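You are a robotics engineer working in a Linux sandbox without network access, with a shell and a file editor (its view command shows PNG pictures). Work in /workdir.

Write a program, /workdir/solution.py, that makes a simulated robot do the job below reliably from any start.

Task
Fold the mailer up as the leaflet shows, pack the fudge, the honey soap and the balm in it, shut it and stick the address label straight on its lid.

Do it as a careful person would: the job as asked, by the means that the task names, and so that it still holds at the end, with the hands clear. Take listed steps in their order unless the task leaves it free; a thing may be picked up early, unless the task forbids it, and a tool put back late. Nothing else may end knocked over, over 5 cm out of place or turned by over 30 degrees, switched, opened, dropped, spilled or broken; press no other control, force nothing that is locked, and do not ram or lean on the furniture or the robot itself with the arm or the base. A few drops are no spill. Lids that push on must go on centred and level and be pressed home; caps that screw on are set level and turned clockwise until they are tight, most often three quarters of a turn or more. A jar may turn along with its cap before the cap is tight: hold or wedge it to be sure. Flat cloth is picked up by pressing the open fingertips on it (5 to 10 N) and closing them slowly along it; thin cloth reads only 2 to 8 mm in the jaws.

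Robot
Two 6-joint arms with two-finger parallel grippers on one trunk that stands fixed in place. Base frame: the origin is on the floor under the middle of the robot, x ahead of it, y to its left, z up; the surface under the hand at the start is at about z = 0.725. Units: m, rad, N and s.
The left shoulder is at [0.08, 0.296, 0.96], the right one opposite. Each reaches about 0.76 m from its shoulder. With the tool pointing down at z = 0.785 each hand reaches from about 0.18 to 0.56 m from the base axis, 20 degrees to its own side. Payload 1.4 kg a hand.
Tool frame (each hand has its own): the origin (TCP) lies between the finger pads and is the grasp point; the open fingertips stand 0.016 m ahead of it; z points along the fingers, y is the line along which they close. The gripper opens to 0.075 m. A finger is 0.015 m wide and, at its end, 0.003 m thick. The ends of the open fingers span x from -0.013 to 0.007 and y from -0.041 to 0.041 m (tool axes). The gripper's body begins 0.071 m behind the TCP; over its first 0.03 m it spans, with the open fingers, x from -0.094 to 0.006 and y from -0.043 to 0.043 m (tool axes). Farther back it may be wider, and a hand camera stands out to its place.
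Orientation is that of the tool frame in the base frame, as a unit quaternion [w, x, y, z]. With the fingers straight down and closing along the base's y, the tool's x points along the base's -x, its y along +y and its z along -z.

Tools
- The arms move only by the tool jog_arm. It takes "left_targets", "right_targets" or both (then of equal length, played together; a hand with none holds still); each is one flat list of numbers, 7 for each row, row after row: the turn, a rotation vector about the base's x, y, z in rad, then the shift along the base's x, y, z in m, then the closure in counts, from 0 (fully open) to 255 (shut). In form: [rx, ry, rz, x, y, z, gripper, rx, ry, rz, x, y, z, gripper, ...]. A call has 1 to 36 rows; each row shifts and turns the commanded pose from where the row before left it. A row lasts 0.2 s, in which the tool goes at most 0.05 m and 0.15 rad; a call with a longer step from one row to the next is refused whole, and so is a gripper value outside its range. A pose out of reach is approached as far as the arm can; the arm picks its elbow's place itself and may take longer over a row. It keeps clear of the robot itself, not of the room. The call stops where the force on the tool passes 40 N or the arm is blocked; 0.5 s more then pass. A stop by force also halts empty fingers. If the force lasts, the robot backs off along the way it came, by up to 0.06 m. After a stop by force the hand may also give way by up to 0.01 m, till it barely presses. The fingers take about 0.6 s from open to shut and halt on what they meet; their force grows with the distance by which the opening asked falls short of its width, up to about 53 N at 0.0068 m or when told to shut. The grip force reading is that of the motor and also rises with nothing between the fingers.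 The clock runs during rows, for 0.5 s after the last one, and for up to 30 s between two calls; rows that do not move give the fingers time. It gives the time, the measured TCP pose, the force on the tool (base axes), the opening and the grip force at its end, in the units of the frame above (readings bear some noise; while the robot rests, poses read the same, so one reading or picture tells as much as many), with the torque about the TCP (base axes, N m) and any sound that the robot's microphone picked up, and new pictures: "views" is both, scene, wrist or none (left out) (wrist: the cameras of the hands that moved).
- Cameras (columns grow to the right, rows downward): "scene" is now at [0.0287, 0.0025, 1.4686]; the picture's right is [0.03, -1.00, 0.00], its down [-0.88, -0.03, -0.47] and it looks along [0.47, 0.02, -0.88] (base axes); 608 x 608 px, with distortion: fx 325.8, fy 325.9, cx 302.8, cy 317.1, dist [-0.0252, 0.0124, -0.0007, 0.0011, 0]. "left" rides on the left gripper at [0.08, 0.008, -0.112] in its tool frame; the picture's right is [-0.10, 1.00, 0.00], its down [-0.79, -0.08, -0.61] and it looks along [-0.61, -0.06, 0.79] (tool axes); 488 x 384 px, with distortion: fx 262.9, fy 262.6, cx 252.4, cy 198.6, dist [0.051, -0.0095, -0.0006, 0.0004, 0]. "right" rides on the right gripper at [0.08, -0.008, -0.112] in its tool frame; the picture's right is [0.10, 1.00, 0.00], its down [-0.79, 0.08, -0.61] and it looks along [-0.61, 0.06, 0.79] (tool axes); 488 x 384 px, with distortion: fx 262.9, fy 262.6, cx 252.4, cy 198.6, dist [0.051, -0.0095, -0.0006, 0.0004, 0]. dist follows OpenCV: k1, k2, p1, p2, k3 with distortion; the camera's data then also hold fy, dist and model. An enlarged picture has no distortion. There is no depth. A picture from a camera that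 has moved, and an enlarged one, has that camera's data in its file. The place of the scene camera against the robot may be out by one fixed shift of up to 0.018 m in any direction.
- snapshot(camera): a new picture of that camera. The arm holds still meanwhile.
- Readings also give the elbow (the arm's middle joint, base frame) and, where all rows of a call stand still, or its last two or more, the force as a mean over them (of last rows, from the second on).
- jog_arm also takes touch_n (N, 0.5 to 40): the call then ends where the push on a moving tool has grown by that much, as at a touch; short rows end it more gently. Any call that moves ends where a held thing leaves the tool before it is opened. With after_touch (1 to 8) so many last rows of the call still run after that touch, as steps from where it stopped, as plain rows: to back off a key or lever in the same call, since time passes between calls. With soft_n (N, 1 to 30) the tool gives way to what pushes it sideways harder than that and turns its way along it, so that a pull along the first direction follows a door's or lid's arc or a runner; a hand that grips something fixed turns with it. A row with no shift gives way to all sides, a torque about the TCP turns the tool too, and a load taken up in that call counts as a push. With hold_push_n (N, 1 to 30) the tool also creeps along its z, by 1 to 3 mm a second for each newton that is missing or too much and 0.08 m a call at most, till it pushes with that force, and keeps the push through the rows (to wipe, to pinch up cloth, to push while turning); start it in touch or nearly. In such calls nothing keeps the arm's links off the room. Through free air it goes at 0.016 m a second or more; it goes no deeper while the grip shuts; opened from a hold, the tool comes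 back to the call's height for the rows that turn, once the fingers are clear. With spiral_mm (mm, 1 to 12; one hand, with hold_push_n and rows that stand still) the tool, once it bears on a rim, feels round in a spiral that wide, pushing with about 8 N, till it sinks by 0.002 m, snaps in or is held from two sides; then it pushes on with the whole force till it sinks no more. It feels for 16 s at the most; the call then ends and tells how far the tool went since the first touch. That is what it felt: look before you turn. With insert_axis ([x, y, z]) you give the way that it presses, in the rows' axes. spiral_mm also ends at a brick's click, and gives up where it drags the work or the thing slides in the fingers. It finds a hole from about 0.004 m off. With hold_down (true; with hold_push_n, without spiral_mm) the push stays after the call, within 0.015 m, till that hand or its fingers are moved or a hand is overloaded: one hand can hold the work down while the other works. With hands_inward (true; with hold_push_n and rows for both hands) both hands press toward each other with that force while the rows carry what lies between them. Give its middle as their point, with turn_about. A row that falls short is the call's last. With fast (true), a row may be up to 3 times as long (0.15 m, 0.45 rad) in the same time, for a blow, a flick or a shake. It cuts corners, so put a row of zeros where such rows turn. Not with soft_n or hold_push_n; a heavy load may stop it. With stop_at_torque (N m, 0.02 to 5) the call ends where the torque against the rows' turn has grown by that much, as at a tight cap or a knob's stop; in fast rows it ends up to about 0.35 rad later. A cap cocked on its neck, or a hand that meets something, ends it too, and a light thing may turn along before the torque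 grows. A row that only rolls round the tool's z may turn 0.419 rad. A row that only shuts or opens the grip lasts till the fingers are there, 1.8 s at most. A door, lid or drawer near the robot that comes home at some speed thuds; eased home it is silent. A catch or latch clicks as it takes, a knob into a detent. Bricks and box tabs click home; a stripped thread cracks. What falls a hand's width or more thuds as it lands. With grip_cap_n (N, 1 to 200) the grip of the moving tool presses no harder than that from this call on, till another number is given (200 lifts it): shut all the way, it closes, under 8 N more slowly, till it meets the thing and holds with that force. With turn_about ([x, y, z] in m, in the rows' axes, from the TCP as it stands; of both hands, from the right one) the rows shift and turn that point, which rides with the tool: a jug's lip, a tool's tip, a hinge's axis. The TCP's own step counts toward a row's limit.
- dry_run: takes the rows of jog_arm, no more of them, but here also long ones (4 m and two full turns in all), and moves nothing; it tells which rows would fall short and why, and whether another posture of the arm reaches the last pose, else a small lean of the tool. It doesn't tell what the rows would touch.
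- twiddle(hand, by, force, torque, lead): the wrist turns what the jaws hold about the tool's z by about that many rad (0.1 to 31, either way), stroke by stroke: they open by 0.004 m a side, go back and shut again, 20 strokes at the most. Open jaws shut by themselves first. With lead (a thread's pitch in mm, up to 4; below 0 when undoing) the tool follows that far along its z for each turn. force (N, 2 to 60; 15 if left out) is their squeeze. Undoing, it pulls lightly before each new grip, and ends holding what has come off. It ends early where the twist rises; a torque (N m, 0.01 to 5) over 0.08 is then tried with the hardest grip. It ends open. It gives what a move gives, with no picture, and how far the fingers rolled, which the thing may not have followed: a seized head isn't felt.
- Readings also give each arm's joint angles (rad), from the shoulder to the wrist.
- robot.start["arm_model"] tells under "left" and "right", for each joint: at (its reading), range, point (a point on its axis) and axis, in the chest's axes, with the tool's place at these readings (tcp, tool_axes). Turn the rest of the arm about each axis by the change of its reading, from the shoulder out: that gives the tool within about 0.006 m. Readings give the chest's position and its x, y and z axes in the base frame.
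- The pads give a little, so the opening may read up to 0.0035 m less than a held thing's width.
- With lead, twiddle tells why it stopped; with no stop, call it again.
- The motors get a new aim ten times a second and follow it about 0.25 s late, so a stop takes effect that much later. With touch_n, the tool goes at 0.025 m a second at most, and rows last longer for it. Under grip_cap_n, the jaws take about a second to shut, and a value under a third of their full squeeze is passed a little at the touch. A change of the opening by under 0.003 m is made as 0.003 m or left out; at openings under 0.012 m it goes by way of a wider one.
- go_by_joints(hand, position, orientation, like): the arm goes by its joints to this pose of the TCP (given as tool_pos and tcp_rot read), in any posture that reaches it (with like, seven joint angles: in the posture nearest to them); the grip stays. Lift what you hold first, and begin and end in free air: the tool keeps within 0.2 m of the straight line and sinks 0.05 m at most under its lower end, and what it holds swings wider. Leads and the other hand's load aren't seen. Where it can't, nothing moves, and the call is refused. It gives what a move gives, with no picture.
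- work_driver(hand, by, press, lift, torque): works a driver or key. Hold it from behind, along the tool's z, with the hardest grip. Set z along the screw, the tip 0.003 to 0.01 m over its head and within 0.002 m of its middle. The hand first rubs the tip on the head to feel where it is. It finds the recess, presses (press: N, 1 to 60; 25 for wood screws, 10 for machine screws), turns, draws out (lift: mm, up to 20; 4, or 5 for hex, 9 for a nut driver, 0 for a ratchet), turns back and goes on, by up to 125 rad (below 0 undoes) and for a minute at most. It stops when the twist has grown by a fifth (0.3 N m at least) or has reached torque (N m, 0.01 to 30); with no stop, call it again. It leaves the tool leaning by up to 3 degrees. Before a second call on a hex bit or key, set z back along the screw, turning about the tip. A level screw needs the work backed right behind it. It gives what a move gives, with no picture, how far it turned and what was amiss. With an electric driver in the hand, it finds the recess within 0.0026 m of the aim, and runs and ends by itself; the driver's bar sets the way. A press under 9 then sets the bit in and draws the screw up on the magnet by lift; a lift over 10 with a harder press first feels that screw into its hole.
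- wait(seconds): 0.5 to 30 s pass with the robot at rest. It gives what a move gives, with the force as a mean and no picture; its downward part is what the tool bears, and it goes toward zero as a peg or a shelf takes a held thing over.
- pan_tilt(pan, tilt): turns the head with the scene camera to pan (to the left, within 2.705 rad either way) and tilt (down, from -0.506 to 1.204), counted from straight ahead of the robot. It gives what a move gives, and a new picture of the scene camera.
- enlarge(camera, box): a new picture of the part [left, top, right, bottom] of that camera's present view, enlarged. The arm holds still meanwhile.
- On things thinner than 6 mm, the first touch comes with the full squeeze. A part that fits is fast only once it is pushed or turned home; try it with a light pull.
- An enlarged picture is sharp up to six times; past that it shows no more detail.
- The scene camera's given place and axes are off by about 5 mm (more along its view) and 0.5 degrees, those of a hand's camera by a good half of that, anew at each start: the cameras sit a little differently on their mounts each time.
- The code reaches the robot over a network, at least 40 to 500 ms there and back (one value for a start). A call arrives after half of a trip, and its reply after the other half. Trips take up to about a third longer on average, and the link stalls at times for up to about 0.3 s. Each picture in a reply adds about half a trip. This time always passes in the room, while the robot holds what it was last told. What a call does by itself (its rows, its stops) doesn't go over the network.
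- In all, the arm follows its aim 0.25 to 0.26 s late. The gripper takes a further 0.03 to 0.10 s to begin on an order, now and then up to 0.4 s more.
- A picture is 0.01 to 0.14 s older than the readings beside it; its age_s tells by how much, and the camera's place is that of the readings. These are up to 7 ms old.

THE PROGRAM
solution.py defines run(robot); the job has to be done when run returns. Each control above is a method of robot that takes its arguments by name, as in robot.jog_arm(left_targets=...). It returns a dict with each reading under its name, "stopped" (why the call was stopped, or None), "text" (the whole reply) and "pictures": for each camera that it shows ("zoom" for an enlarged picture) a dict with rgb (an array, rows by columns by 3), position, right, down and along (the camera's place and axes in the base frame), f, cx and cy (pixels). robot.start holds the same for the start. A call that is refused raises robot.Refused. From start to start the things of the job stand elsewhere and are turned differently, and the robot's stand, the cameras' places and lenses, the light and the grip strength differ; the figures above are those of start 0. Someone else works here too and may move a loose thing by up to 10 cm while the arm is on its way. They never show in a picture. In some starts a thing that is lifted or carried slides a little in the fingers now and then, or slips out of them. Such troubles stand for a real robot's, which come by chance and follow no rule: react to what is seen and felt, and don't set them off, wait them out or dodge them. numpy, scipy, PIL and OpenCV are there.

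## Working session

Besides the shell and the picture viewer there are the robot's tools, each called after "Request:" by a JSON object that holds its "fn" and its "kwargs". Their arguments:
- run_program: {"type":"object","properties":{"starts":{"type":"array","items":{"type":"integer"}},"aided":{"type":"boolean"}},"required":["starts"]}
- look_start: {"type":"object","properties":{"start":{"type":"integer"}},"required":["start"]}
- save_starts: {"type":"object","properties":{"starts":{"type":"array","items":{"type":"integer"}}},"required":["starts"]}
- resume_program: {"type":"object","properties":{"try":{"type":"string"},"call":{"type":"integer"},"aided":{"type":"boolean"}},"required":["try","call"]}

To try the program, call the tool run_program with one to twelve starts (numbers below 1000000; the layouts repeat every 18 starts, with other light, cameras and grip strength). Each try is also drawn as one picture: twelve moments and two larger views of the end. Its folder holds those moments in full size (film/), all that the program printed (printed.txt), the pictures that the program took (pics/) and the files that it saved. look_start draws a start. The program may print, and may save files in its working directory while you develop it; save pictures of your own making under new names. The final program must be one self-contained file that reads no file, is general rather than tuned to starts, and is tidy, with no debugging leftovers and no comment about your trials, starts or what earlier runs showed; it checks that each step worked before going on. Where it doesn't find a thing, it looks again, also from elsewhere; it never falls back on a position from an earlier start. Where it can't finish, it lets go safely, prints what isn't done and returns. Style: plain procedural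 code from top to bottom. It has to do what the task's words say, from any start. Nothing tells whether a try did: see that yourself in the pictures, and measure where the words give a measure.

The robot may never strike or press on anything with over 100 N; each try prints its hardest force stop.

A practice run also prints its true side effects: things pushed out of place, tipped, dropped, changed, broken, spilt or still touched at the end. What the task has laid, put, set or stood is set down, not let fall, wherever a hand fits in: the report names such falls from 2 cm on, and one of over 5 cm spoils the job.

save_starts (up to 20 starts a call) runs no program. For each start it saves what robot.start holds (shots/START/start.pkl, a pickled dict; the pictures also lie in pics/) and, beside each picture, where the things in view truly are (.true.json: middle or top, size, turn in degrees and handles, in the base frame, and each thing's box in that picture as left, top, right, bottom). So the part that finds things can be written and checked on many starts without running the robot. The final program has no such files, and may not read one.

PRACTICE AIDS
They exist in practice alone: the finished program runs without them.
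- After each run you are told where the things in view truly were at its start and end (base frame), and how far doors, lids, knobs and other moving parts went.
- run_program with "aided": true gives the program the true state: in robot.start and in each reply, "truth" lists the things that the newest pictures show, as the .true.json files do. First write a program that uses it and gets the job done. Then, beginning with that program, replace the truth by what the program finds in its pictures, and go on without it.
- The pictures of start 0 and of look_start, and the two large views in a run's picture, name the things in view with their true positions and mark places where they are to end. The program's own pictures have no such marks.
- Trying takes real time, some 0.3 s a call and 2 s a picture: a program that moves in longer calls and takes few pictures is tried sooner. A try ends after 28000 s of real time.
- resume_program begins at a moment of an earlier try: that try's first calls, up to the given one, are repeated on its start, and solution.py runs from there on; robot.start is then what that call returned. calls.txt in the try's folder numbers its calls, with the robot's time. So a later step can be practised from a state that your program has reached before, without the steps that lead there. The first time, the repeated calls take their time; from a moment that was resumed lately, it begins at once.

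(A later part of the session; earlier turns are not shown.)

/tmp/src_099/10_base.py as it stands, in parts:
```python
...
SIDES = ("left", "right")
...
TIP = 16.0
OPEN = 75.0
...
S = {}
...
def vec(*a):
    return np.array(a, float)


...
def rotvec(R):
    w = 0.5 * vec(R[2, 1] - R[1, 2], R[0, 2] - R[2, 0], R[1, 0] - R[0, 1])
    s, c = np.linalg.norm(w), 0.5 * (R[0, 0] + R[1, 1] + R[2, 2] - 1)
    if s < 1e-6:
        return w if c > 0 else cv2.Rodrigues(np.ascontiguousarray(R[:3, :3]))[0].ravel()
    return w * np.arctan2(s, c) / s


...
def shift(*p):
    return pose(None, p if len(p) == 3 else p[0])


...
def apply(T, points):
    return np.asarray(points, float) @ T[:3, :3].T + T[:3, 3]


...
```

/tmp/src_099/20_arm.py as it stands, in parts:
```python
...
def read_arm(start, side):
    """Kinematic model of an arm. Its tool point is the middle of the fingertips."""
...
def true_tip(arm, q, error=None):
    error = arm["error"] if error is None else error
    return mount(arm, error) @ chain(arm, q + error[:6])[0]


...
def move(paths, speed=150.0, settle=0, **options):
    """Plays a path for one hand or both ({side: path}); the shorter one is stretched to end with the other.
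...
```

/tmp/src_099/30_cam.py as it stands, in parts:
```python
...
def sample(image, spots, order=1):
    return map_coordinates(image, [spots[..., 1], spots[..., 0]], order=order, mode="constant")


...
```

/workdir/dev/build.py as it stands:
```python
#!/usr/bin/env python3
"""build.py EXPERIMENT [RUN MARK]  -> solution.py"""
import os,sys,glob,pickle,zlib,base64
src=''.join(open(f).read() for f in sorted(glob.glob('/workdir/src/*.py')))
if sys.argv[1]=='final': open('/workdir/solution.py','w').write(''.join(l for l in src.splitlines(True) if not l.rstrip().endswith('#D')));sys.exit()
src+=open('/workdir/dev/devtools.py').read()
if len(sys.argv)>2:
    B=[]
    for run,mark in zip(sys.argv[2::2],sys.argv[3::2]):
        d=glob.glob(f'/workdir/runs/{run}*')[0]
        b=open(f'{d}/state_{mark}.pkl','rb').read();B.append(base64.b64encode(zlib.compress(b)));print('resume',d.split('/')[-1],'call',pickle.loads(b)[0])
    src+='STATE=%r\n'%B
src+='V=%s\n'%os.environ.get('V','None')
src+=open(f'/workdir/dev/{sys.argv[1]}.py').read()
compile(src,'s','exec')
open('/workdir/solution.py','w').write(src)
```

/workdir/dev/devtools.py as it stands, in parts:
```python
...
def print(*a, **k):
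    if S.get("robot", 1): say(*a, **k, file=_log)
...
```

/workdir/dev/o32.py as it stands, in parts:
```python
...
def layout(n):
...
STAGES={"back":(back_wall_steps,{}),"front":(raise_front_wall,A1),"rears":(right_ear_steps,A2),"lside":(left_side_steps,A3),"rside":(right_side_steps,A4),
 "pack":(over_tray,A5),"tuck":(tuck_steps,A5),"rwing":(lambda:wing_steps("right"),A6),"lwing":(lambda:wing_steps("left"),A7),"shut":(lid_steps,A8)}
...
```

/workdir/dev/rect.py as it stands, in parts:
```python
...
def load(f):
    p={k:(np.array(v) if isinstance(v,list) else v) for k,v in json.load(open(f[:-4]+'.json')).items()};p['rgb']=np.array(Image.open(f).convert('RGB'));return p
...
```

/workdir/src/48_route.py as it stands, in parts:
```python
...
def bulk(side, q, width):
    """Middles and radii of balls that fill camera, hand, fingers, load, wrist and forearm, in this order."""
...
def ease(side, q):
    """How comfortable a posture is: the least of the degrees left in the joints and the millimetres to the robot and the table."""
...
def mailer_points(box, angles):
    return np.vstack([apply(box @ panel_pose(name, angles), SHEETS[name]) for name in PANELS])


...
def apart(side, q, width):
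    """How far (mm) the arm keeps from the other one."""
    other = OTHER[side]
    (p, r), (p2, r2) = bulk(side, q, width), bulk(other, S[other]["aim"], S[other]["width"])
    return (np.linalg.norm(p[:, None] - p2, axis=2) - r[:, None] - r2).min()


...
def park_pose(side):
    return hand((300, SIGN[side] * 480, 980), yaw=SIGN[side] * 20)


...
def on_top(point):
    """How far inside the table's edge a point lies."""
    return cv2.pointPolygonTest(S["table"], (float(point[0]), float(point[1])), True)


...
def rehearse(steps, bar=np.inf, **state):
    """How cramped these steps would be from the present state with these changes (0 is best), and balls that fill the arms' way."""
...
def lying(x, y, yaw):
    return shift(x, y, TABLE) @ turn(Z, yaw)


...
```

```bash
cd /workdir && grep TAB runs/101*/log.txt | sed -E 's/ (Lw|L|Li|Lo|Lt|Ro|Rbe|Rfe)=-?[0-9]+//g; s/box\[[^]]*\],//; s/ aim\[[^]]*\]//' | cut -c1-170; grep -c click runs/101*/log.txt
```

```text
   (91, 78, 66) L [35.4 74.5 29. ] F[ 1.3 -0.4  0.9] w37.5 T 307  -92,0 B=80 F=90 Lbe=89 Lfe=89 TAB[88.2, 68.2, 77.9] 51.86 15.20
   (91, 77, 86) L [35.8 80.9 26.7] F[-1.1  0.9  5.2] w22.4 T 308  -92,0 B=81 F=90 Lbe=92 Lfe=90 TAB[90.1, 67.3, 97.7] 70.58 5.26
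   (90, 72, 102) L [35.4 85.8 24.5] F[ 0.7 -0.3  5. ] w17.0 T 309  -92,0 B=81 F=90 Lbe=90 Lfe=90 TAB[89.8, 65.7, 108.9] 81.20 3.62
   squeezed L [30.9 93.1 23.6] F[0.4 0.2 0.9] w11.3 T 316  -91,0 B=82 F=85 Lbe=90 Lfe=90 TAB[90.4, 64.7, 115.1] 87.02 3.36
   ('squeezed', 10) L [30.9 93.  23.6] F[-0.  -0.4  1.5] w11.1 T 317  -91,0 B=82 F=85 Lbe=90 Lfe=90 TAB[90.4, 64.7, 115.1] 87.02 3.36
   1.5 L [31.4 90.3 24. ] F[-0.4  0.   1.9] w9.7 T 318  -91,0 B=82 F=85 Lbe=90 Lfe=90 TAB[90.4, 64.2, 115.6] 87.04 3.42
   3.0 L [31.8 90.4 23.4] F[-2.3  2.7  7.4] w9.5 T 319  -91,0 B=82 F=85 Lbe=90 Lfe=90 TAB[90.4, 64.1, 115.7] 87.05 3.43
   4.5 L [31.4 91.  22.4] F[-4.8  4.1 12.5] w9.7 T 320  -91,0 B=82 F=85 Lbe=90 Lfe=90 TAB[90.4, 64.3, 115.5] 87.04 3.40
   6.0 L [31.  90.9 21.3] F[-5.9  3.7 17.2] w9.7 T 321  -91,0 B=82 F=85 Lbe=90 Lfe=90 TAB[90.4, 65.4, 114.4] 86.98 3.29
   7.5 L [31.8 90.6 21.8] F[-6.8  3.4 26.5] w9.7 T 322  -91,0 B=82 F=85 Lbe=90 Lfe=90 TAB[90.4, 66.2, 113.6] 86.94 3.20
   freed L [34.8 86.7 25.6] F[-0.4  0.7 -0.3] w16.5 T 323  -90,0 B=82 F=85 Lbe=90 Lfe=90 TAB[89.7, 60.7, 111.1] 78.37 4.56
   9.0 L [37.7 89.8 20.8] F[-12.6   0.9  35.2] w16.5 T 324  -92,0 B=82 F=84 Lbe=89 Lfe=89 TAB[89.2, 74.8, 96.9] 77.64 3.17
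T 326  -90,1 B=82 F=84 Lbe=91 Lfe=90 TAB[90.3, 68.9, 108.4] 84.04 2.97
0
```

```bash
cd /workdir && grep -A7 " 7.5 L" runs/101*/log.txt | sed -E 's/ (Lw|L|Li|Lo|Lt|Ro|Rbe|Rfe)=-?[0-9]+//g; s/box\[[^]]*\],//' | cut -c1-220; for s in 1 4; do grep -E "inside|G fudge|hover|in hand" runs/100_start$s/log.txt | cut -c1-150; done; tail -12 runs/100_start5/log.txt | cut -c1-200; awk '/MARK lwing/{f=1} f' runs/100_start2/log.txt | sed -E 's/ (Li|Lo|Lt|Ro|Ri|Rt|Rbe|Rfe|Lbe|Lfe)=-?[0-9]+//g' | cut -c1-200
```

```text
   7.5 L [31.8 90.6 21.8] aim[22.1 97.9  7.7] F[-6.8  3.4 26.5] w9.7 T 322  -91,0 B=82 F=85 Lbe=90 Lfe=90 TAB[90.4, 66.2, 113.6] 86.94 3.20
   [SHORT] 323 left  row 1 (row 1: the arm can't take that pose from this posture; short by 0.0 m and 0.087 rad)
   freed L [34.8 86.7 25.6] aim[34.8 86.7 25.6] F[-0.4  0.7 -0.3] w16.5 T 323  -90,0 B=82 F=85 Lbe=90 Lfe=90 TAB[89.7, 60.7, 111.1] 78.37 4.56
   9.0 L [37.7 89.8 20.8] aim[20.4 98.9  4.6] F[-12.6   0.9  35.2] w16.5 T 324  -92,0 B=82 F=84 Lbe=89 Lfe=89 TAB[89.2, 74.8, 96.9] 77.64 3.17
   [stop] 325 stopped in row 1 (left hand): the force on the tool passed its limit at 41 N (the readings are from after the stop); the commanded pose is now the mea
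FAILED lside stopped in row 1 (left hand): the force on the tool passed its limit at 41 N (the readings are from after the stop); the commanded pose is now the measured one
T 326  -90,1 B=82 F=84 Lbe=91 Lfe=90 TAB[90.3, 68.9, 108.4] 84.04 2.97
   hover balm 0.85 [-0.5  1.8  3.9] 0 pitch 20 comfort 15
   hover fudge 0.87 [3.  2.  2.5] 1 pitch 30 comfort 15
   in hand fudge 0.64 [-0.1 -0.4 -0.4]
   inside fudge 0.25 [  6. -48.] -1
   hover soap 0.79 [1.7 3.4 2.5] 1 pitch 20 comfort 15
   hover fudge 0.8 [0.8 1.3 2.4] 1 pitch 30 comfort 15
   in hand fudge 0.66 [ 0.5 -1.  -0.3]
   inside fudge 0.25 [  5.  -46.6] 0
   found soap [308.2 273. ] 142 0.59
   found balm [520.4 152.6] 0 0.94
   found label [ 380.3 -337.9] -20 0.84
left 10 [2.3 2.4 1.8 1.  1.6 1.7 1.8 1.6 2.8 2. ] [-0.4  0.9 -0.3 -0.3 -1.8  2.   0.7 -1.1  0. ] [19.2  6.6 -0.5] [ 0.2  0.1 -0.9]
right 10 [1.5 1.8 2.7 1.4 1.6 0.9 1.8 2.1 2.6 1.9] [ 0.2  0.4  0.2 -1.4  0.9 -0.8 -0.5 -0.9  0. ] [16.1  2.4  0.1] [0.7 3.2 4.2]
cpu 4.5 MARK calibrate call 53 t 72.4
  place back_wall_steps [324.6  -9.5   3. ] 0.5 38 []
  place tray_steps [400.6  27.5   0. ] 0.6 57 []
   hover soap 0.1 [-7.9 -6.5  3. ] 6 pitch 0 comfort 15
   found soap [253.3 246.2] 145 0.63
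FAILED ready the soap is out of reach
T 59  box[306, -28, 726],-120,0
cpu 3.9 MARK lwing call 592 t 999.3
  place lid_steps [359.4 -27.1   0. ] 0.8 30 [(1, ['travel', 'go', 'move', 'mime'], 6, 4)]
   rim L [-10.9  92.3  64. ] aim[-9.7 99.8 53.1] F[ 0.6  0.7 10.8] w0.0 T 600  box[381, -5, 726],-92,0 B=90 F=90 Lw=94 L=-13 T=47
   behind R [ 65.9  -8.7 140.1] aim[ 66.4  -8.  137.1] F[-0.1 -0.2  3.1] w75.0 T 602  box[381, -5, 726],-92,0 F=90 Lw=94 L=-16 Rw=89 T=56
   (0, 15, 75.0, 28) R [ 34.6  -7.7 136.2] aim[ 29.9  -7.4 134. ] F[3.  1.8 2.7] w75.0 T 603  box[381, -5, 726],-92,0 Lw=94 L=-3 Rw=89 T=56
   (15, 10) R [  1.4  -7.6 133.6] aim[ -4.1  -7.9 132. ] F[ 0.8 -1.5 -0.9] w75.0 T 604  box[381, -5, 726],-92,0 Lw=94 L=11 Rw=89 T=48
   (28, 3) R [-12.9  -7.3 134.1] aim[-22.1  -8.4 131.3] F[-1.5 -2.9  0.1] w75.0 T 605  box[380, -5, 726],-92,0 Lw=94 L=21 Rw=89 T=48
   (40, -6) R [-24.5  -7.8 132.4] aim[-39.4  -9.  128. ] F[-0.8 -3.2  5.9] w75.0 T 606  box[380, -5, 726],-92,0 Lw=94 L=30 Rw=89 T=46
   (48, -12) R [-25.1  -9.8 133.5] aim[-52.2  -8.8 123.2] F[ 0.3 -3.8 21.8] w75.1 T 607  box[380, -5, 726],-92,0 Lw=94 L=28 Rw=89 T=44
   (48, -10, 62.0) R [ -5.5  -8.4 127.2] aim[-58.7  -7.5 113.5] F[  1.8 -10.2  31.7] w65.5 T 608  box[380, -5, 726],-92,0 Lw=94 L=13 Rw=89 T=74
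   (50, 80) R [  4.8  -7.5 119.1] aim[-80.2  -9.9 102.5] F[  8.3 -12.5  31.6] w56.4 T 609  box[379, -4, 726],-93,0 Lw=94 L=6 Rw=89 T=94
   (51, 92) R [ -6.1  -6.1 116. ] aim[-110.   -14.9   98. ] F[ 12.5 -11.1  31. ] w56.9 T 610  box[376, -3, 726],-94,0 Lw=94 L=12 Rw=89 T=92
   (52, 103) R [-17.    0.3 113.4] aim[-124.8  -22.9   90.8] F[ 9.9 -3.3 32. ] w56.5 T 613  box[366, 5, 726],-94,0 B=91 Lw=94 L=13 Rw=89 T=94
   (54, 114) R [-21.8  -0.3 108.5] aim[-129.3  -34.9   75.6] F[ 8.2 -2.  32.4] w56.7 T 614  box[366, 5, 726],-94,0 B=91 F=90 Lw=94 L=19 Rw=89 T=93
   [stop] 615 stopped in row 3 (right hand): the force on the tool passed its limit at 43 N (the readings are from after the stop); the commanded pose is now the me
FAILED shut stopped in row 3 (right hand): the force on the tool passed its limit at 43 N (the readings are from after the stop); the commanded pose is now the measured one
T 616  box[371, 7, 726],-94,0 B=91 F=90 Lw=95 L=21 Rw=89 T=98
```

```bash
cd /workdir && python - <<'E'
from PIL import Image
ims=[Image.open(f).resize((500,500)) for f in ['runs/100_start1/failed_fudge0.png','runs/100_start4/failed_fudge0.png','runs/100_start2/failed_shut0.png']]
m=Image.new('RGB',(1500,500))
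for i,im in enumerate(ims): m.paste(im,(500*i,0))
m.save('pics/m.png')
E
```

```text
(no output)
```

View /workdir/pics/m.png

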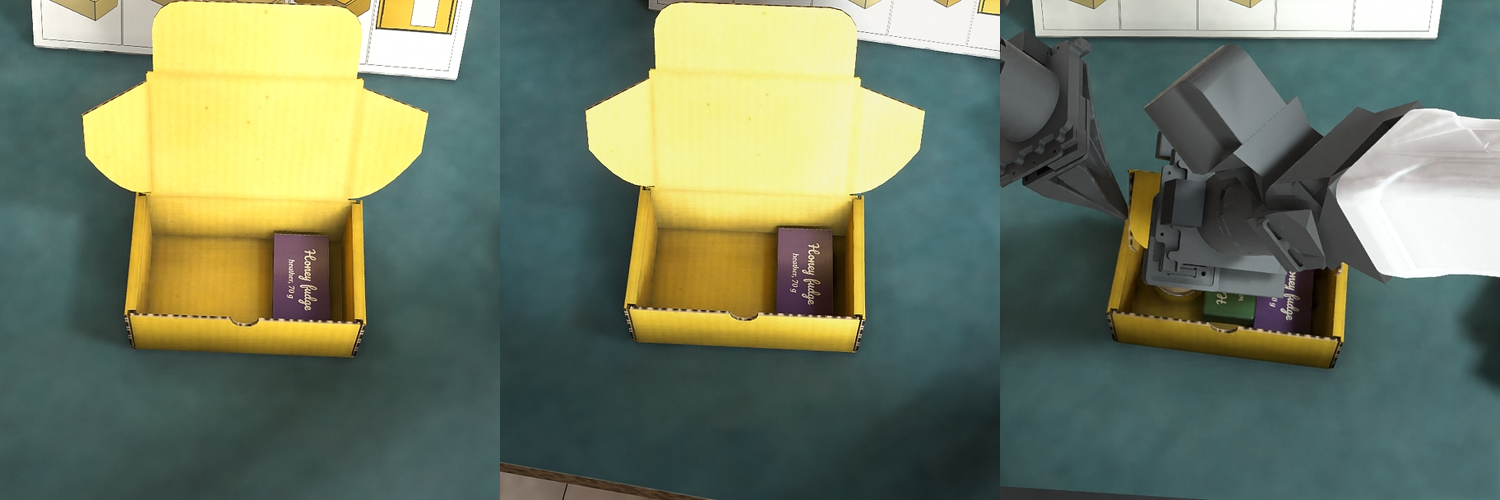

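```bash
cd /workdir && for s in 0 2; do echo == $s; awk '/MARK balm/{f=1} /MARK lwing/{f=0} f' runs/100_start$s/log.txt | grep -vE "look|detour|wall [LR]" | sed -E 's/ (Li|Lo|Lt|Ro|Ri|Rt|Rbe|Rfe|Lbe|Lfe|F|B)=-?[0-9]+//g; s/ T [0-9]+  box\[[^]]*\],[-0-9]+,[0-9]+//; s/ aim\[[^]]*\]//' | grep -vE "^ +\((15|40|65), 25" | cut -c1-130; done; python - <<'E'
import cv2,numpy as np
for f,pts in (('runs/100_start1/failed_fudge0.png',[(345,295),(345,340),(345,370),(390,300),(300,340),(412,340)]),):
    im=cv2.blur(cv2.imread(f)[...,::-1].astype(float),(5,5))
    for x,y in pts:
        r,g,b=np.log(im[y,x]+4);print((x,y),im[y,x].round(),round(r-g,2),round(b-g,2))
E
```

```text
== 0
cpu 1.8 MARK balm call 460 t 789.0
  place tuck_steps [422.5  11.4   0. ] 0.0 30 []
  SEEN  [440.4   8. ] 1.1 lw=25 l=-25
   around R [114.8 -35.3 193.3] F[1.7 0.2 1.5] w60.0 Lw=23 L=-25 T=-1
   pinched R [113.4 -34.7 194.4] F[-2.8 -0.9  1.3] w5.1 Lw=23 L=-31 T=37
   45 R [100.1 -33.5 197.6] F[4.8 1.8 5.8] w4.7 Lw=23 L=-26 T=40
   65 R [ 84.6 -34.2 191. ] F[2.1 1.8 2. ] w2.1 Lw=23 L=-25 T=65
   88 R [ 76.8 -33.4 180.6] F[-0.9 -2.4  3.8] w2.1 Lw=23 L=-26 T=87
   open R [ 52.9 -32.7 183.5] F[ 3.3  2.3 -0.2] w40.1 Lw=23 L=-15 T=58
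   90 R [ 43.1 -33.4 176.8] F[2.3 1.6 2. ] w40.3 Lw=23 L=-14 T=66
   104 R [ 40.7 -33.  169.4] F[-0.3 -2.2  4.5] w40.5 Lw=23 L=-15 T=79
   116 R [ 35.7 -33.5 150.7] F[-0.3  0.4  6.6] w40.5 L=-14 T=114
   124 R [ 36.4 -34.5 142.9] F[-0.5  0.6  6.7] w40.5 L=-13 T=130
  SEEN  [440.9   8. ] 1.0 lw=26 l=-19
T 480  box[420, 10, 726],-89,0 Lw=23 L=-20
cpu 1.7 MARK tuck call 485 t 842.8
  place <lambda> [410.5  41.4   0. ] 1.4 34 []
  SEEN  [440.8   7. ] 1.4 lw=25 l=-20
   behind R [ 120.5 -127.4  106. ] F[3.3 0.  0.9] w56.0 Lw=23 Rw=2
   (90, 22, 20, -11) R [ 47.6 -90.8 129.2] F[ 0.  -2.2  1.9] w56.0 L=-8 Rw=94
   (112, 14, 12, -13, 13) R [ 55.8 -73.4 126.2] F[-4.2 -1.3  1.8] w53.0 L=-13 Rw=113
   (130, 8, 6, -13, 4) R [ 60.3 -62.1 125.3] F[-0.8 -2.9  2.1] w40.1 L=-15 Rw=126 T=76
   (145, 5, 6, -13) R [ 60.6 -53.  125.5] F[-3.2 -3.4  1.4] w28.1 L=-14 Rw=142 T=76
   (158, 5, 6, -13) R [ 63.8 -46.9 123.2] F[-3.6 -1.8  2.3] w21.5 L=-14 Rw=156 T=76
   (162, 5, 6, -13) R [ 64.3 -46.  123.2] F[-3.4 -2.6  2.9] w17.5 L=-14 Rw=160 T=76
  SEEN  [440.3   8. ] 1.3 lw=27 l=-14 rw=98
T 507  box[419, 10, 726],-89,0 Lw=23 L=-14
cpu 2.2 MARK rwing call 512 t 892.6
  place <lambda> [406.5 -18.6   0. ] 0.5 38 []
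  SEEN  [440.1   5.9] 1.4 lw=26 l=-14 rw=98
   behind L [114.7 126.  112.4] F[ 2.9 -0.3  1. ] w56.0 Lw=23 Rw=94
   (90, 22, 20, -11) L [ 49.6  92.7 126.4] F[-1.1  2.2  2.1] w56.0 Lw=98 L=-9
   (112, 14, 12, -13, 13) L [ 57.8  75.3 125.2] F[-2.   2.   1.8] w53.0 Lw=115 L=-14
   (130, 8, 6, -13, 4) L [ 59.9  62.6 125.7] F[-3.2  2.6  2. ] w40.1 Lw=128 L=-15 T=76
   (145, 5, 6, -13) L [ 60.5  52.7 126.5] F[-3.7  2.1  1.5] w27.9 Lw=145 L=-13 T=75
   (158, 5, 6, -13) L [ 62.7  46.8 124.1] F[-2.2  1.3  1.5] w21.3 Lw=157 L=-13 T=75
   (162, 5, 6, -13) L [ 65.1  46.6 123.3] F[-1.   1.5 -0.2] w17.5 Lw=163 L=-13 T=75
  SEEN  [440.6   5.6] 1.3 lw=96 l=-14 rw=98
T 533  box[420, 10, 726],-89,0 L=-14 Rw=94
== 2
cpu 2.1 MARK balm call 494 t 821.5
  place tuck_steps [383.4   2.9   0. ] 0.8 30 [(1, ['travel', 'go', 'move', 'mime'], 6, 4)]
  SEEN  [410.1  53. ] 11.2 lw=29 l=-24
   around R [112.  -34.9 194.9] F[-0.4 -0.7  0.5] w58.7 Lw=25 L=-24 T=-1
   pinched R [109.  -34.5 194.6] F[-3.6 -1.6  0.2] w2.9 Lw=25 L=-28 T=41
   45 R [ 97.8 -33.9 196.7] F[5.6 1.7 3.2] w2.9 Lw=25 L=-25 T=45
   65 R [ 84.2 -34.3 192.5] F[3.4 2.  3. ] w2.9 Lw=25 L=-23 T=62
   88 R [ 78.6 -35.6 180.7] F[ 1.3 -0.1  2.3] w2.7 Lw=25 L=-25 T=86
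   [SHORT] 506 right row 3 (row 3: the arm would meet the other arm; short by 0.01 m and 0.0 rad)
   open R [ 72.1 -34.9 178.6] F[-1.5 -1.6  0.7] w40.2 Lw=25 L=-23 T=64
   90 R [ 42.6 -32.9 175.8] F[-0.9 -1.6  2. ] w40.4 Lw=25 L=-14 T=68
   104 R [ 40.3 -32.9 167.4] F[ 0.7 -1.4  6.2] w40.4 Lw=25 L=-15 T=81
   [SHORT] 509 right row 1 (row 1: the arm would meet the other arm; short by 0.008 m and 0.017 rad)
   116 R [ 40.3 -33.2 166.5] F[ 2.7 -1.1  5.3] w40.4 Lw=25 L=-15 T=83
   [SHORT] 510 right row 1 (row 1: the arm would meet the other arm; short by 0.012 m and 0.017 rad)
   124 R [ 40.3 -33.2 166.5] F[ 1.7 -0.3  5.4] w40.4 Lw=25 L=-15 T=83
  SEEN  [411.4  53. ] 11.4 lw=22 l=-23
T 515  box[416, 55, 726],-80,0 Lw=25 L=-18
cpu 2.0 MARK tuck call 520 t 872.5
  place <lambda> [371.4  32.9   0. ] 2.2 34 [(1, ['travel', 'go', 'move', 'mime'], 6, 4)]
  SEEN  [371.2  33.3] 0.0 lw=18 l=-20
T 529  box[375, 37, 726],-91,0 Lw=25
  SEEN  [371.2  32.6] 0.1 lw=17 l=-21
   behind R [ 120.3 -126.1  105.8] F[-1.1 -0.4  1.5] w56.3 Lw=25
   (90, 22, 20, -11) R [ 48.4 -90.9 129.1] F[-0.9 -2.4  2. ] w56.3 L=-8 Rw=95
   (112, 14, 12, -13, 13) R [ 56.1 -75.2 124.5] F[-2.6 -2.2  0.5] w53.2 L=-13 Rw=112
   (130, 8, 6, -13, 4) R [ 58.8 -61.5 125.7] F[-2.7 -2.7  1.1] w40.2 L=-14 Rw=127
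   (145, 5, 6, -13) R [ 59.4 -52.6 124.9] F[-2.6 -2.9  2.7] w28.3 L=-14 Rw=142 T=47
   (158, 5, 6, -13) R [ 63.6 -47.3 125.5] F[-2.3 -2.4  1.5] w21.5 L=-13 Rw=155 T=47
   (162, 5, 6, -13) R [ 65.1 -46.1 123.7] F[-1.  -2.5  0.4] w18.6 L=-14 Rw=159 T=47
  SEEN  [372.   33.7] 0.5 lw=31 l=-13 rw=96
T 552  box[376, 36, 726],-91,0 Lw=25 L=-13
cpu 3.7 MARK rwing call 557 t 936.9
  place <lambda> [375.4 -15.1   0. ] 1.8 42 [(1, ['travel', 'go', 'move', 'mime'], 6, 4)]
  SEEN  [376.   -9.7] 0.5 lw=25 l=-11 rw=93
T 566  box[379, -7, 726],-91,0 Lw=25 Rw=89
  SEEN  [376.3  -8.7] 0.4 lw=23 l=-11 rw=93
   behind L [112.6 127.7 116.5] F[0.3 0.7 1.8] w56.1 Lw=25 Rw=89
   (90, 22, 20, -11) L [ 51.9  94.3 127. ] F[-1.7  2.7  1.4] w55.9 Lw=92 Rw=89
   (112, 14, 12, -13, 13) L [ 56.1  73.5 124.2] F[-1.7  2.7  1.3] w52.9 Lw=114 L=-12
   (130, 8, 6, -13, 4) L [ 58.8  62.5 125.4] F[-3.3  2.5  2. ] w39.9 Lw=127 L=-15
   (145, 5, 6, -13) L [ 61.7  52.6 126.5] F[-3.1  3.1  2.4] w28.1 Lw=141 L=-13
   (158, 5, 6, -13) L [ 64.4  47.7 124.7] F[-1.3  2.5  2.2] w21.1 Lw=156 L=-12 T=47
   (162, 5, 6, -13) L [ 64.6  45.9 123.6] F[-0.9  2.8  1.8] w18.3 Lw=161 L=-12 T=47
  SEEN  [378.3 -10.5] -0.5 lw=94 l=-14 rw=93
T 587  box[381, -5, 726],-92,0 L=-13 Rw=89
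(345, 295) [127.  90. 108.] 0.33 0.18
(345, 340) [109.  76.  93.] 0.35 0.19
(345, 370) [91. 61. 85.] 0.38 0.32
(390, 300) [99. 71. 63.] 0.31 -0.12
(300, 340) [200. 155.  45.] 0.25 -1.18
(412, 340) [68. 50. 15.] 0.29 -1.05
```

```bash
cd /workdir && cat > dev/o33.py <<'E'
exec(open('/workdir/dev/o32.py').read().split('if __name__=="__main__":\n    layout')[0])
M={n:pickle.load(open(f'/tmp/map_{n}.pkl','rb')) for n in STAGES}
for n in range(18):
    layout(n); tree=cKDTree(np.vstack(list(S["things"].values()))); row=[]
    for name,(steps,A) in STAGES.items():
        best=(999,None); pts=mailer_points(np.eye(4),A)
        for p,(c,sw) in sorted(M[name].items(),key=lambda kv:kv[1][0]):
            if c>best[0]: break
            d=tree.query(sw[:,:3])[0]-sw[:,3]; d=d.reshape(-1,len(bulk("left",S["left"]["aim"],0)[0])).min(1)
            c=c+(np.maximum(15-d,0)**2/15).sum()+3*max(0,60-4*tree.query(apply(lying(*p),pts))[0].min())**2/60
            c+=3*max(0,10-min(on_top(q) for q in apply(lying(*p),[(-30,-90,0),(-30,90,0)])))**2/10
            if c<best[0]: best=(c,p)
        row.append(f"{name} {best[0]:.0f}@{best[1][0]},{best[1][1]},{best[1][2]}" if best[1] else name+" NONE")
    print(n,*row[:5],*[r for r in row[5:] if int(r.split()[1].split('@')[0])>2],sep=' | ')
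for name in ("back","lside","rside"):
    print(name)
    for yaw in (-15,0,15):
        print(" yaw",yaw,"; ".join(f"y{y}:"+",".join(str(x) for x in range(280,461,20) if M[name].get((x,y,yaw),(99,))[0]<8) for y in range(-60,181,30)))
E
python dev/o33.py
```

```text
0 | back 0@300,-60,0 | front 0@380,-60,0 | rears 0@340,0,15 | lside 0@360,-60,-15 | rside 0@360,60,15
1 | back 0@280,-30,0 | front 0@380,30,30 | rears 0@340,90,15 | lside 0@400,60,15 | rside 0@360,120,15
2 | back 0@360,30,15 | front 0@380,-30,30 | rears 0@340,120,15 | lside 0@400,0,15 | rside 0@360,60,15
3 | back 0@280,-30,0 | front 0@380,-60,0 | rears 0@340,-30,15 | lside 0@360,-60,-15 | rside 0@360,60,15
4 | back 0@300,-60,0 | front 0@380,-60,0 | rears 0@340,60,15 | lside 0@360,-60,-15 | rside 0@360,90,15
5 | back 0@280,-30,0 | front 0@380,-60,30 | rears 0@340,30,15 | lside 0@400,-30,0 | rside 0@360,60,15
6 | back 0@280,-30,0 | front 0@380,-30,0 | rears 0@340,90,15 | lside 0@360,-60,-15 | rside 0@360,180,15
7 | back 0@280,-30,0 | front 0@380,-60,0 | rears 0@340,-60,15 | lside 0@360,-60,-15 | rside 0@360,60,15
8 | back 0@280,-30,0 | front 0@380,-60,0 | rears 0@340,30,15 | lside 0@360,-60,-15 | rside 0@360,90,15
9 | back 2@280,0,0 | front 0@380,90,30 | rears 0@340,150,15 | lside 0@440,120,15 | rside 0@360,180,15
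10 | back 0@280,-30,0 | front 0@380,-60,0 | rears 0@340,0,15 | lside 0@360,-60,-15 | rside 0@360,60,15
11 | back 0@280,-30,0 | front 0@380,-60,0 | rears 0@340,-30,15 | lside 0@360,-60,-15 | rside 0@360,60,15
12 | back 0@300,-60,0 | front 0@380,-30,30 | rears 0@340,30,15 | lside 0@360,-60,-15 | rside 0@360,60,15
13 | back 0@280,-30,0 | front 0@380,-60,0 | rears 0@340,-30,15 | lside 0@360,-60,-15 | rside 0@360,60,15
14 | back 0@340,-60,0 | front 0@380,-60,0 | rears 0@360,-60,0 | lside 0@360,-60,-15 | rside 0@360,60,15
15 | back 0@360,30,15 | front 0@380,0,30 | rears 0@340,120,15 | lside 0@400,0,15 | rside 0@360,150,15
16 | back 0@280,-30,0 | front 0@380,-30,0 | rears 0@340,0,15 | lside 0@360,-60,-15 | rside 0@360,60,15
17 | back 0@300,-60,0 | front 0@380,-60,0 | rears 0@340,0,15 | lside 0@400,-30,0 | rside 0@360,90,15
back
 yaw -15 y-60:; y-30:; y0:; y30:; y60:; y90:; y120:; y150:; y180:
 yaw 0 y-60:280,300,320,340; y-30:280,300,320,340; y0:280,300,320; y30:; y60:; y90:; y120:; y150:; y180:
 yaw 15 y-60:380,400; y-30:360,380,400; y0:360,380,400,420; y30:320,340,360,380,400; y60:320,340,360,380; y90:320,340; y120:; y150:; y180:
lside
 yaw -15 y-60:360,380; y-30:; y0:; y30:; y60:; y90:; y120:; y150:; y180:
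 yaw 0 y-60:380,400,420,440,460; y-30:380,400,420,440,460; y0:380,400,420,440,460; y30:380,400,420,440,460; y60:380,400,420; y90:; y120:; y150:; y180:
 yaw 15 y-60:400,420,440,460; y-30:400,420,440,460; y0:400,420,440,460; y30:400,420,440,460; y60:400,420,440,460; y90:400,420,440,460; y120:400,420,440,460; y150:400,420,440,460; y180:
rside
 yaw -15 y-60:400,420,440,460; y-30:400,420,440,460; y0:400,420,440,460; y30:400,420,440,460; y60:400,420,440,460; y90:400,420,440,460; y120:400,420,440,460; y150:400,420,440,460; y180:400,420,440,460
 yaw 0 y-60:380,400,420; y-30:380,400,420,440,460; y0:380,400,420,440,460; y30:380,400,420,440,460; y60:380,400,420,440,460; y90:380,400,420,440,460; y120:380,400,420,440,460; y150:380,400,420,440,460; y180:380,400,420,440,460
 yaw 15 y-60:; y-30:; y0:; y30:; y60:360,380,400; y90:360,380,400,420; y120:360,380,400,420,440,460; y150:360,380,400,420,440,460; y180:360,380,400,420,440,460
```

```bash
cd /workdir && cat > dev/o34.py <<'E'
exec(open('/workdir/dev/o32.py').read().split('if __name__=="__main__":\n    layout')[0])
layout(0); S["things"]={}
P=[];B=[]
_mime=mime
def mime(paths):
    for side,path in paths.items():
        for item in path:
            _mime({side:[item]})
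            a=apart(side,S[side]["aim"],S[side]["width"])
            if a<45: P.append((cur,a,S["left"]["aim"],S["left"]["width"],S["right"]["aim"],S["right"]["width"]))
            if ease(side,S[side]["aim"])<25: B.append((cur,side,S[side]["aim"],S[side]["width"]))
for cur,(steps,A) in STAGES.items():
    for p in [(330,-10,0)]*(cur=="back")+[(390,10,0),(420,70,14),(370,-30,-10)]*(cur!="back"):
        rehearse(steps,box=lying(*p),angles=A)
import collections,random
for k in STAGES: print(k,len([p for p in P if p[0]==k]),sorted(round(p[1]) for p in P if p[0]==k)[:12],len([b for b in B if b[0]==k]))
random.seed(1)
Q=[]
for k in STAGES:
    L=[p for p in P if p[0]==k]; Q+=random.sample(L,min(len(L),22))
C=[]
for k in STAGES:
    L=[p for p in B if p[0]==k]; C+=random.sample(L,min(len(L),12))
open('dev/s3.py','w').write("Q=%r\nC=%r\n"%([(p[0],p[2].round(4).tolist(),float(p[3]),p[4].round(4).tolist(),float(p[5])) for p in Q],[(b[0],b[1],b[2].round(4).tolist(),float(b[3])) for b in C])+'''
def rows(side, Ts, w):
    T0, out = S[side]["sent"], []
    for T in Ts:
        T = T @ shift(0, 0, -TIP)
        out += [*map(float, rotvec(T[:3, :3] @ T0[:3, :3].T)), *map(float, (T[:3, 3] - T0[:3, 3]) / 1e3), float(255 * (1 - w / OPEN))]; T0 = T
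    return out
def run(robot):
    S.update(robot=robot, reply=robot.start, clicks=0, **{side: read_arm(robot.start, side) for side in SIDES})
    move({side: [(park_pose(side), 0.0)] for side in SIDES}, speed=220)
    res = []
    for name, ql, wl, qr, wr in Q:
        L, R = true_tip(S["left"], vec(*ql)), true_tip(S["right"], vec(*qr))
        Rs = [shift(0, d, 0) @ R for d in np.arange(-70, 61, 4.0)]
        try: t = robot.dry_run(left_targets=rows("left", [L] * len(Rs), wl), right_targets=rows("right", Rs, wr))["text"]
        except robot.Refused as e: t = "REFUSED " + str(e)
        res.append(("pair", name, ql, wl, qr, wr, t))
    for name, side, q, w in C:
        T = true_tip(S[side], vec(*q)); Ts = [shift(d, 0, 0) @ T for d in np.arange(40, -91, -4.0)]
        try: t = robot.dry_run(**{side + "_targets": rows(side, Ts, w)})["text"]
        except robot.Refused as e: t = "REFUSED " + str(e)
        res.append(("one", name, side, q, w, t))
    pickle.dump(res, open("res.pkl", "wb"))
''')
print(len(Q),len(C))
E
python dev/o34.py && python dev/build.py s3
```

```text
back 14 [25, 27, 29, 29, 29, 30, 31, 32, 34, 34, 34, 35] 21
front 63 [-5, -5, -5, -5, -5, -4, -3, -3, -3, -3, -2, -2] 20
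rears 0 [] 19
lside 18 [31, 31, 31, 31, 31, 31, 31, 31, 31, 31, 31, 31] 83
rside 1 [39] 46
pack 0 [] 0
tuck 0 [] 16
rwing 0 [] 51
lwing 0 [] 63
shut 22 [29, 29, 30, 30, 30, 30, 33, 33, 34, 34, 34, 34] 4
77 100
```

Request:
{"fn": "run_program", "kwargs": {"starts": [0], "aided": true}}

```text
start 0: the program ran to its end; ended at 29 s after 178 calls; force stops 0; side effects: none; picture: runs/102_start0/film.png
truly, at the start (base frame, m): mailer middle [0.406, -0.031, 0.726], turned -90.0 degrees; fudge middle [0.55, 0.192, 0.734], turned 158.0 degrees; mailer inside top [0.41, -0.031, 0.728], turned -90.0 degrees; honey soap middle [0.38, 0.367, 0.734], turned -55.0 degrees; balm middle [0.502, 0.295, 0.734], turned 175.0 degrees; address label middle [0.464, -0.336, 0.8], turned -123.0 degrees; mailer left inner wall middle [0.405, 0.164, 0.726], turned to 0.0 degrees (shut 90.0, open 0.0); mailer left wall top middle [0.405, 0.129, 0.726], turned to 0.0 degrees (shut 90.0, open 0.0); mailer left outer wall middle [0.406, 0.094, 0.726], turned to -0.0 degrees (shut 90.0, open 0.0); label feeder middle [0.498, -0.358, 0.762], turned -123.0 degrees; mailer left front ear middle [0.319, 0.084, 0.726], turned to -0.0 degrees (shut 90.0, open 0.0); mailer left back ear middle [0.492, 0.085, 0.726], turned to 0.0 degrees (shut 90.0, open 0.0); mailer left lid wing middle [0.58, 0.075, 0.726], turned to 0.0 degrees (shut 90.0, open 0.0); mailer front wall middle [0.318, -0.031, 0.726], turned to 0.0 degrees (shut 90.0, open 0.0); mailer right inner wall middle [0.406, -0.225, 0.726], turned to 0.0 degrees (shut 90.0, open 0.0); mailer back wall middle [0.494, -0.03, 0.726], turned to -0.0 degrees (shut 90.0, open 0.0)
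truly, at the end (base frame, m): mailer middle [0.406, -0.031, 0.726], turned -90.0 degrees; fudge middle [0.55, 0.192, 0.734], turned 158.0 degrees; mailer inside top [0.41, -0.031, 0.728], turned -90.0 degrees; honey soap middle [0.38, 0.367, 0.734], turned -55.0 degrees; balm middle [0.502, 0.295, 0.734], turned 175.0 degrees; address label middle [0.464, -0.336, 0.8], turned -123.0 degrees; label feeder middle [0.498, -0.358, 0.762], turned -123.0 degrees; mailer right inner wall middle [0.406, -0.225, 0.726], turned to 0.0 degrees (shut 90.0, open 0.0); mailer right wall top middle [0.406, -0.19, 0.726], turned to 0.0 degrees (shut 90.0, open 0.0); mailer left inner wall middle [0.405, 0.164, 0.726], turned to 0.0 degrees (shut 90.0, open 0.0); mailer right front ear middle [0.319, -0.146, 0.726], turned to -0.0 degrees (shut 90.0, open 0.0); mailer right outer wall middle [0.406, -0.156, 0.726], turned to -0.0 degrees (shut 90.0, open 0.0); mailer left wall top middle [0.405, 0.129, 0.726], turned to 0.0 degrees (shut 90.0, open 0.0)
truly, parts that move: mailer left inner wall turns from 90 (shut) to 0 (open) degrees: 0 at the start, 0 to 0 on the way, 0 at the end; mailer left wall top turns from 90 (shut) to 0 (open) degrees: 0 at the start, 0 to 0 on the way, 0 at the end; mailer left outer wall turns from 90 (shut) to 0 (open) degrees: -0 at the start, -0 to -0 on the way, -0 at the end; mailer left front ear turns from 90 (shut) to 0 (open) degrees: -0 at the start, -0 to -0 on the way, -0 at the end; mailer left back ear turns from 90 (shut) to 0 (open) degrees: 0 at the start, 0 to 0 on the way, 0 at the end; mailer left lid wing turns from 90 (shut) to 0 (open) degrees: 0 at the start, 0 to 0 on the way, 0 at the end; mailer front wall turns from 90 (shut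) to 0 (open) degrees: 0 at the start, 0 to 0 on the way, 0 at the end; mailer right inner wall turns from 90 (shut) to 0 (open) degrees: 0 at the start, 0 to 0 on the way, 0 at the end
```

```bash
cd /workdir && python - <<'E'
import pickle,glob
r=pickle.load(open(glob.glob('runs/102*/res.pkl')[0],'rb'))
for i in (3,40,len(r)-20): print(r[i][:2],r[i][-1][:700]);print()
E
```

```text
('pair', 'back') every row is in reach

('pair', 'lside') every row is in reach

('one', 'rwing') left hand would fall short: row 21, 22, 23, 24, 25, 26, 27, 28, 29, 30, 31, 32, 33 (row 21: the arm would meet the robot's body; short by 0.005 m and 0.0 rad; no clear posture reaches the last pose from here; it does with the tool turned by [0.0, 0.262, 0.0] rad about the base axes)
```

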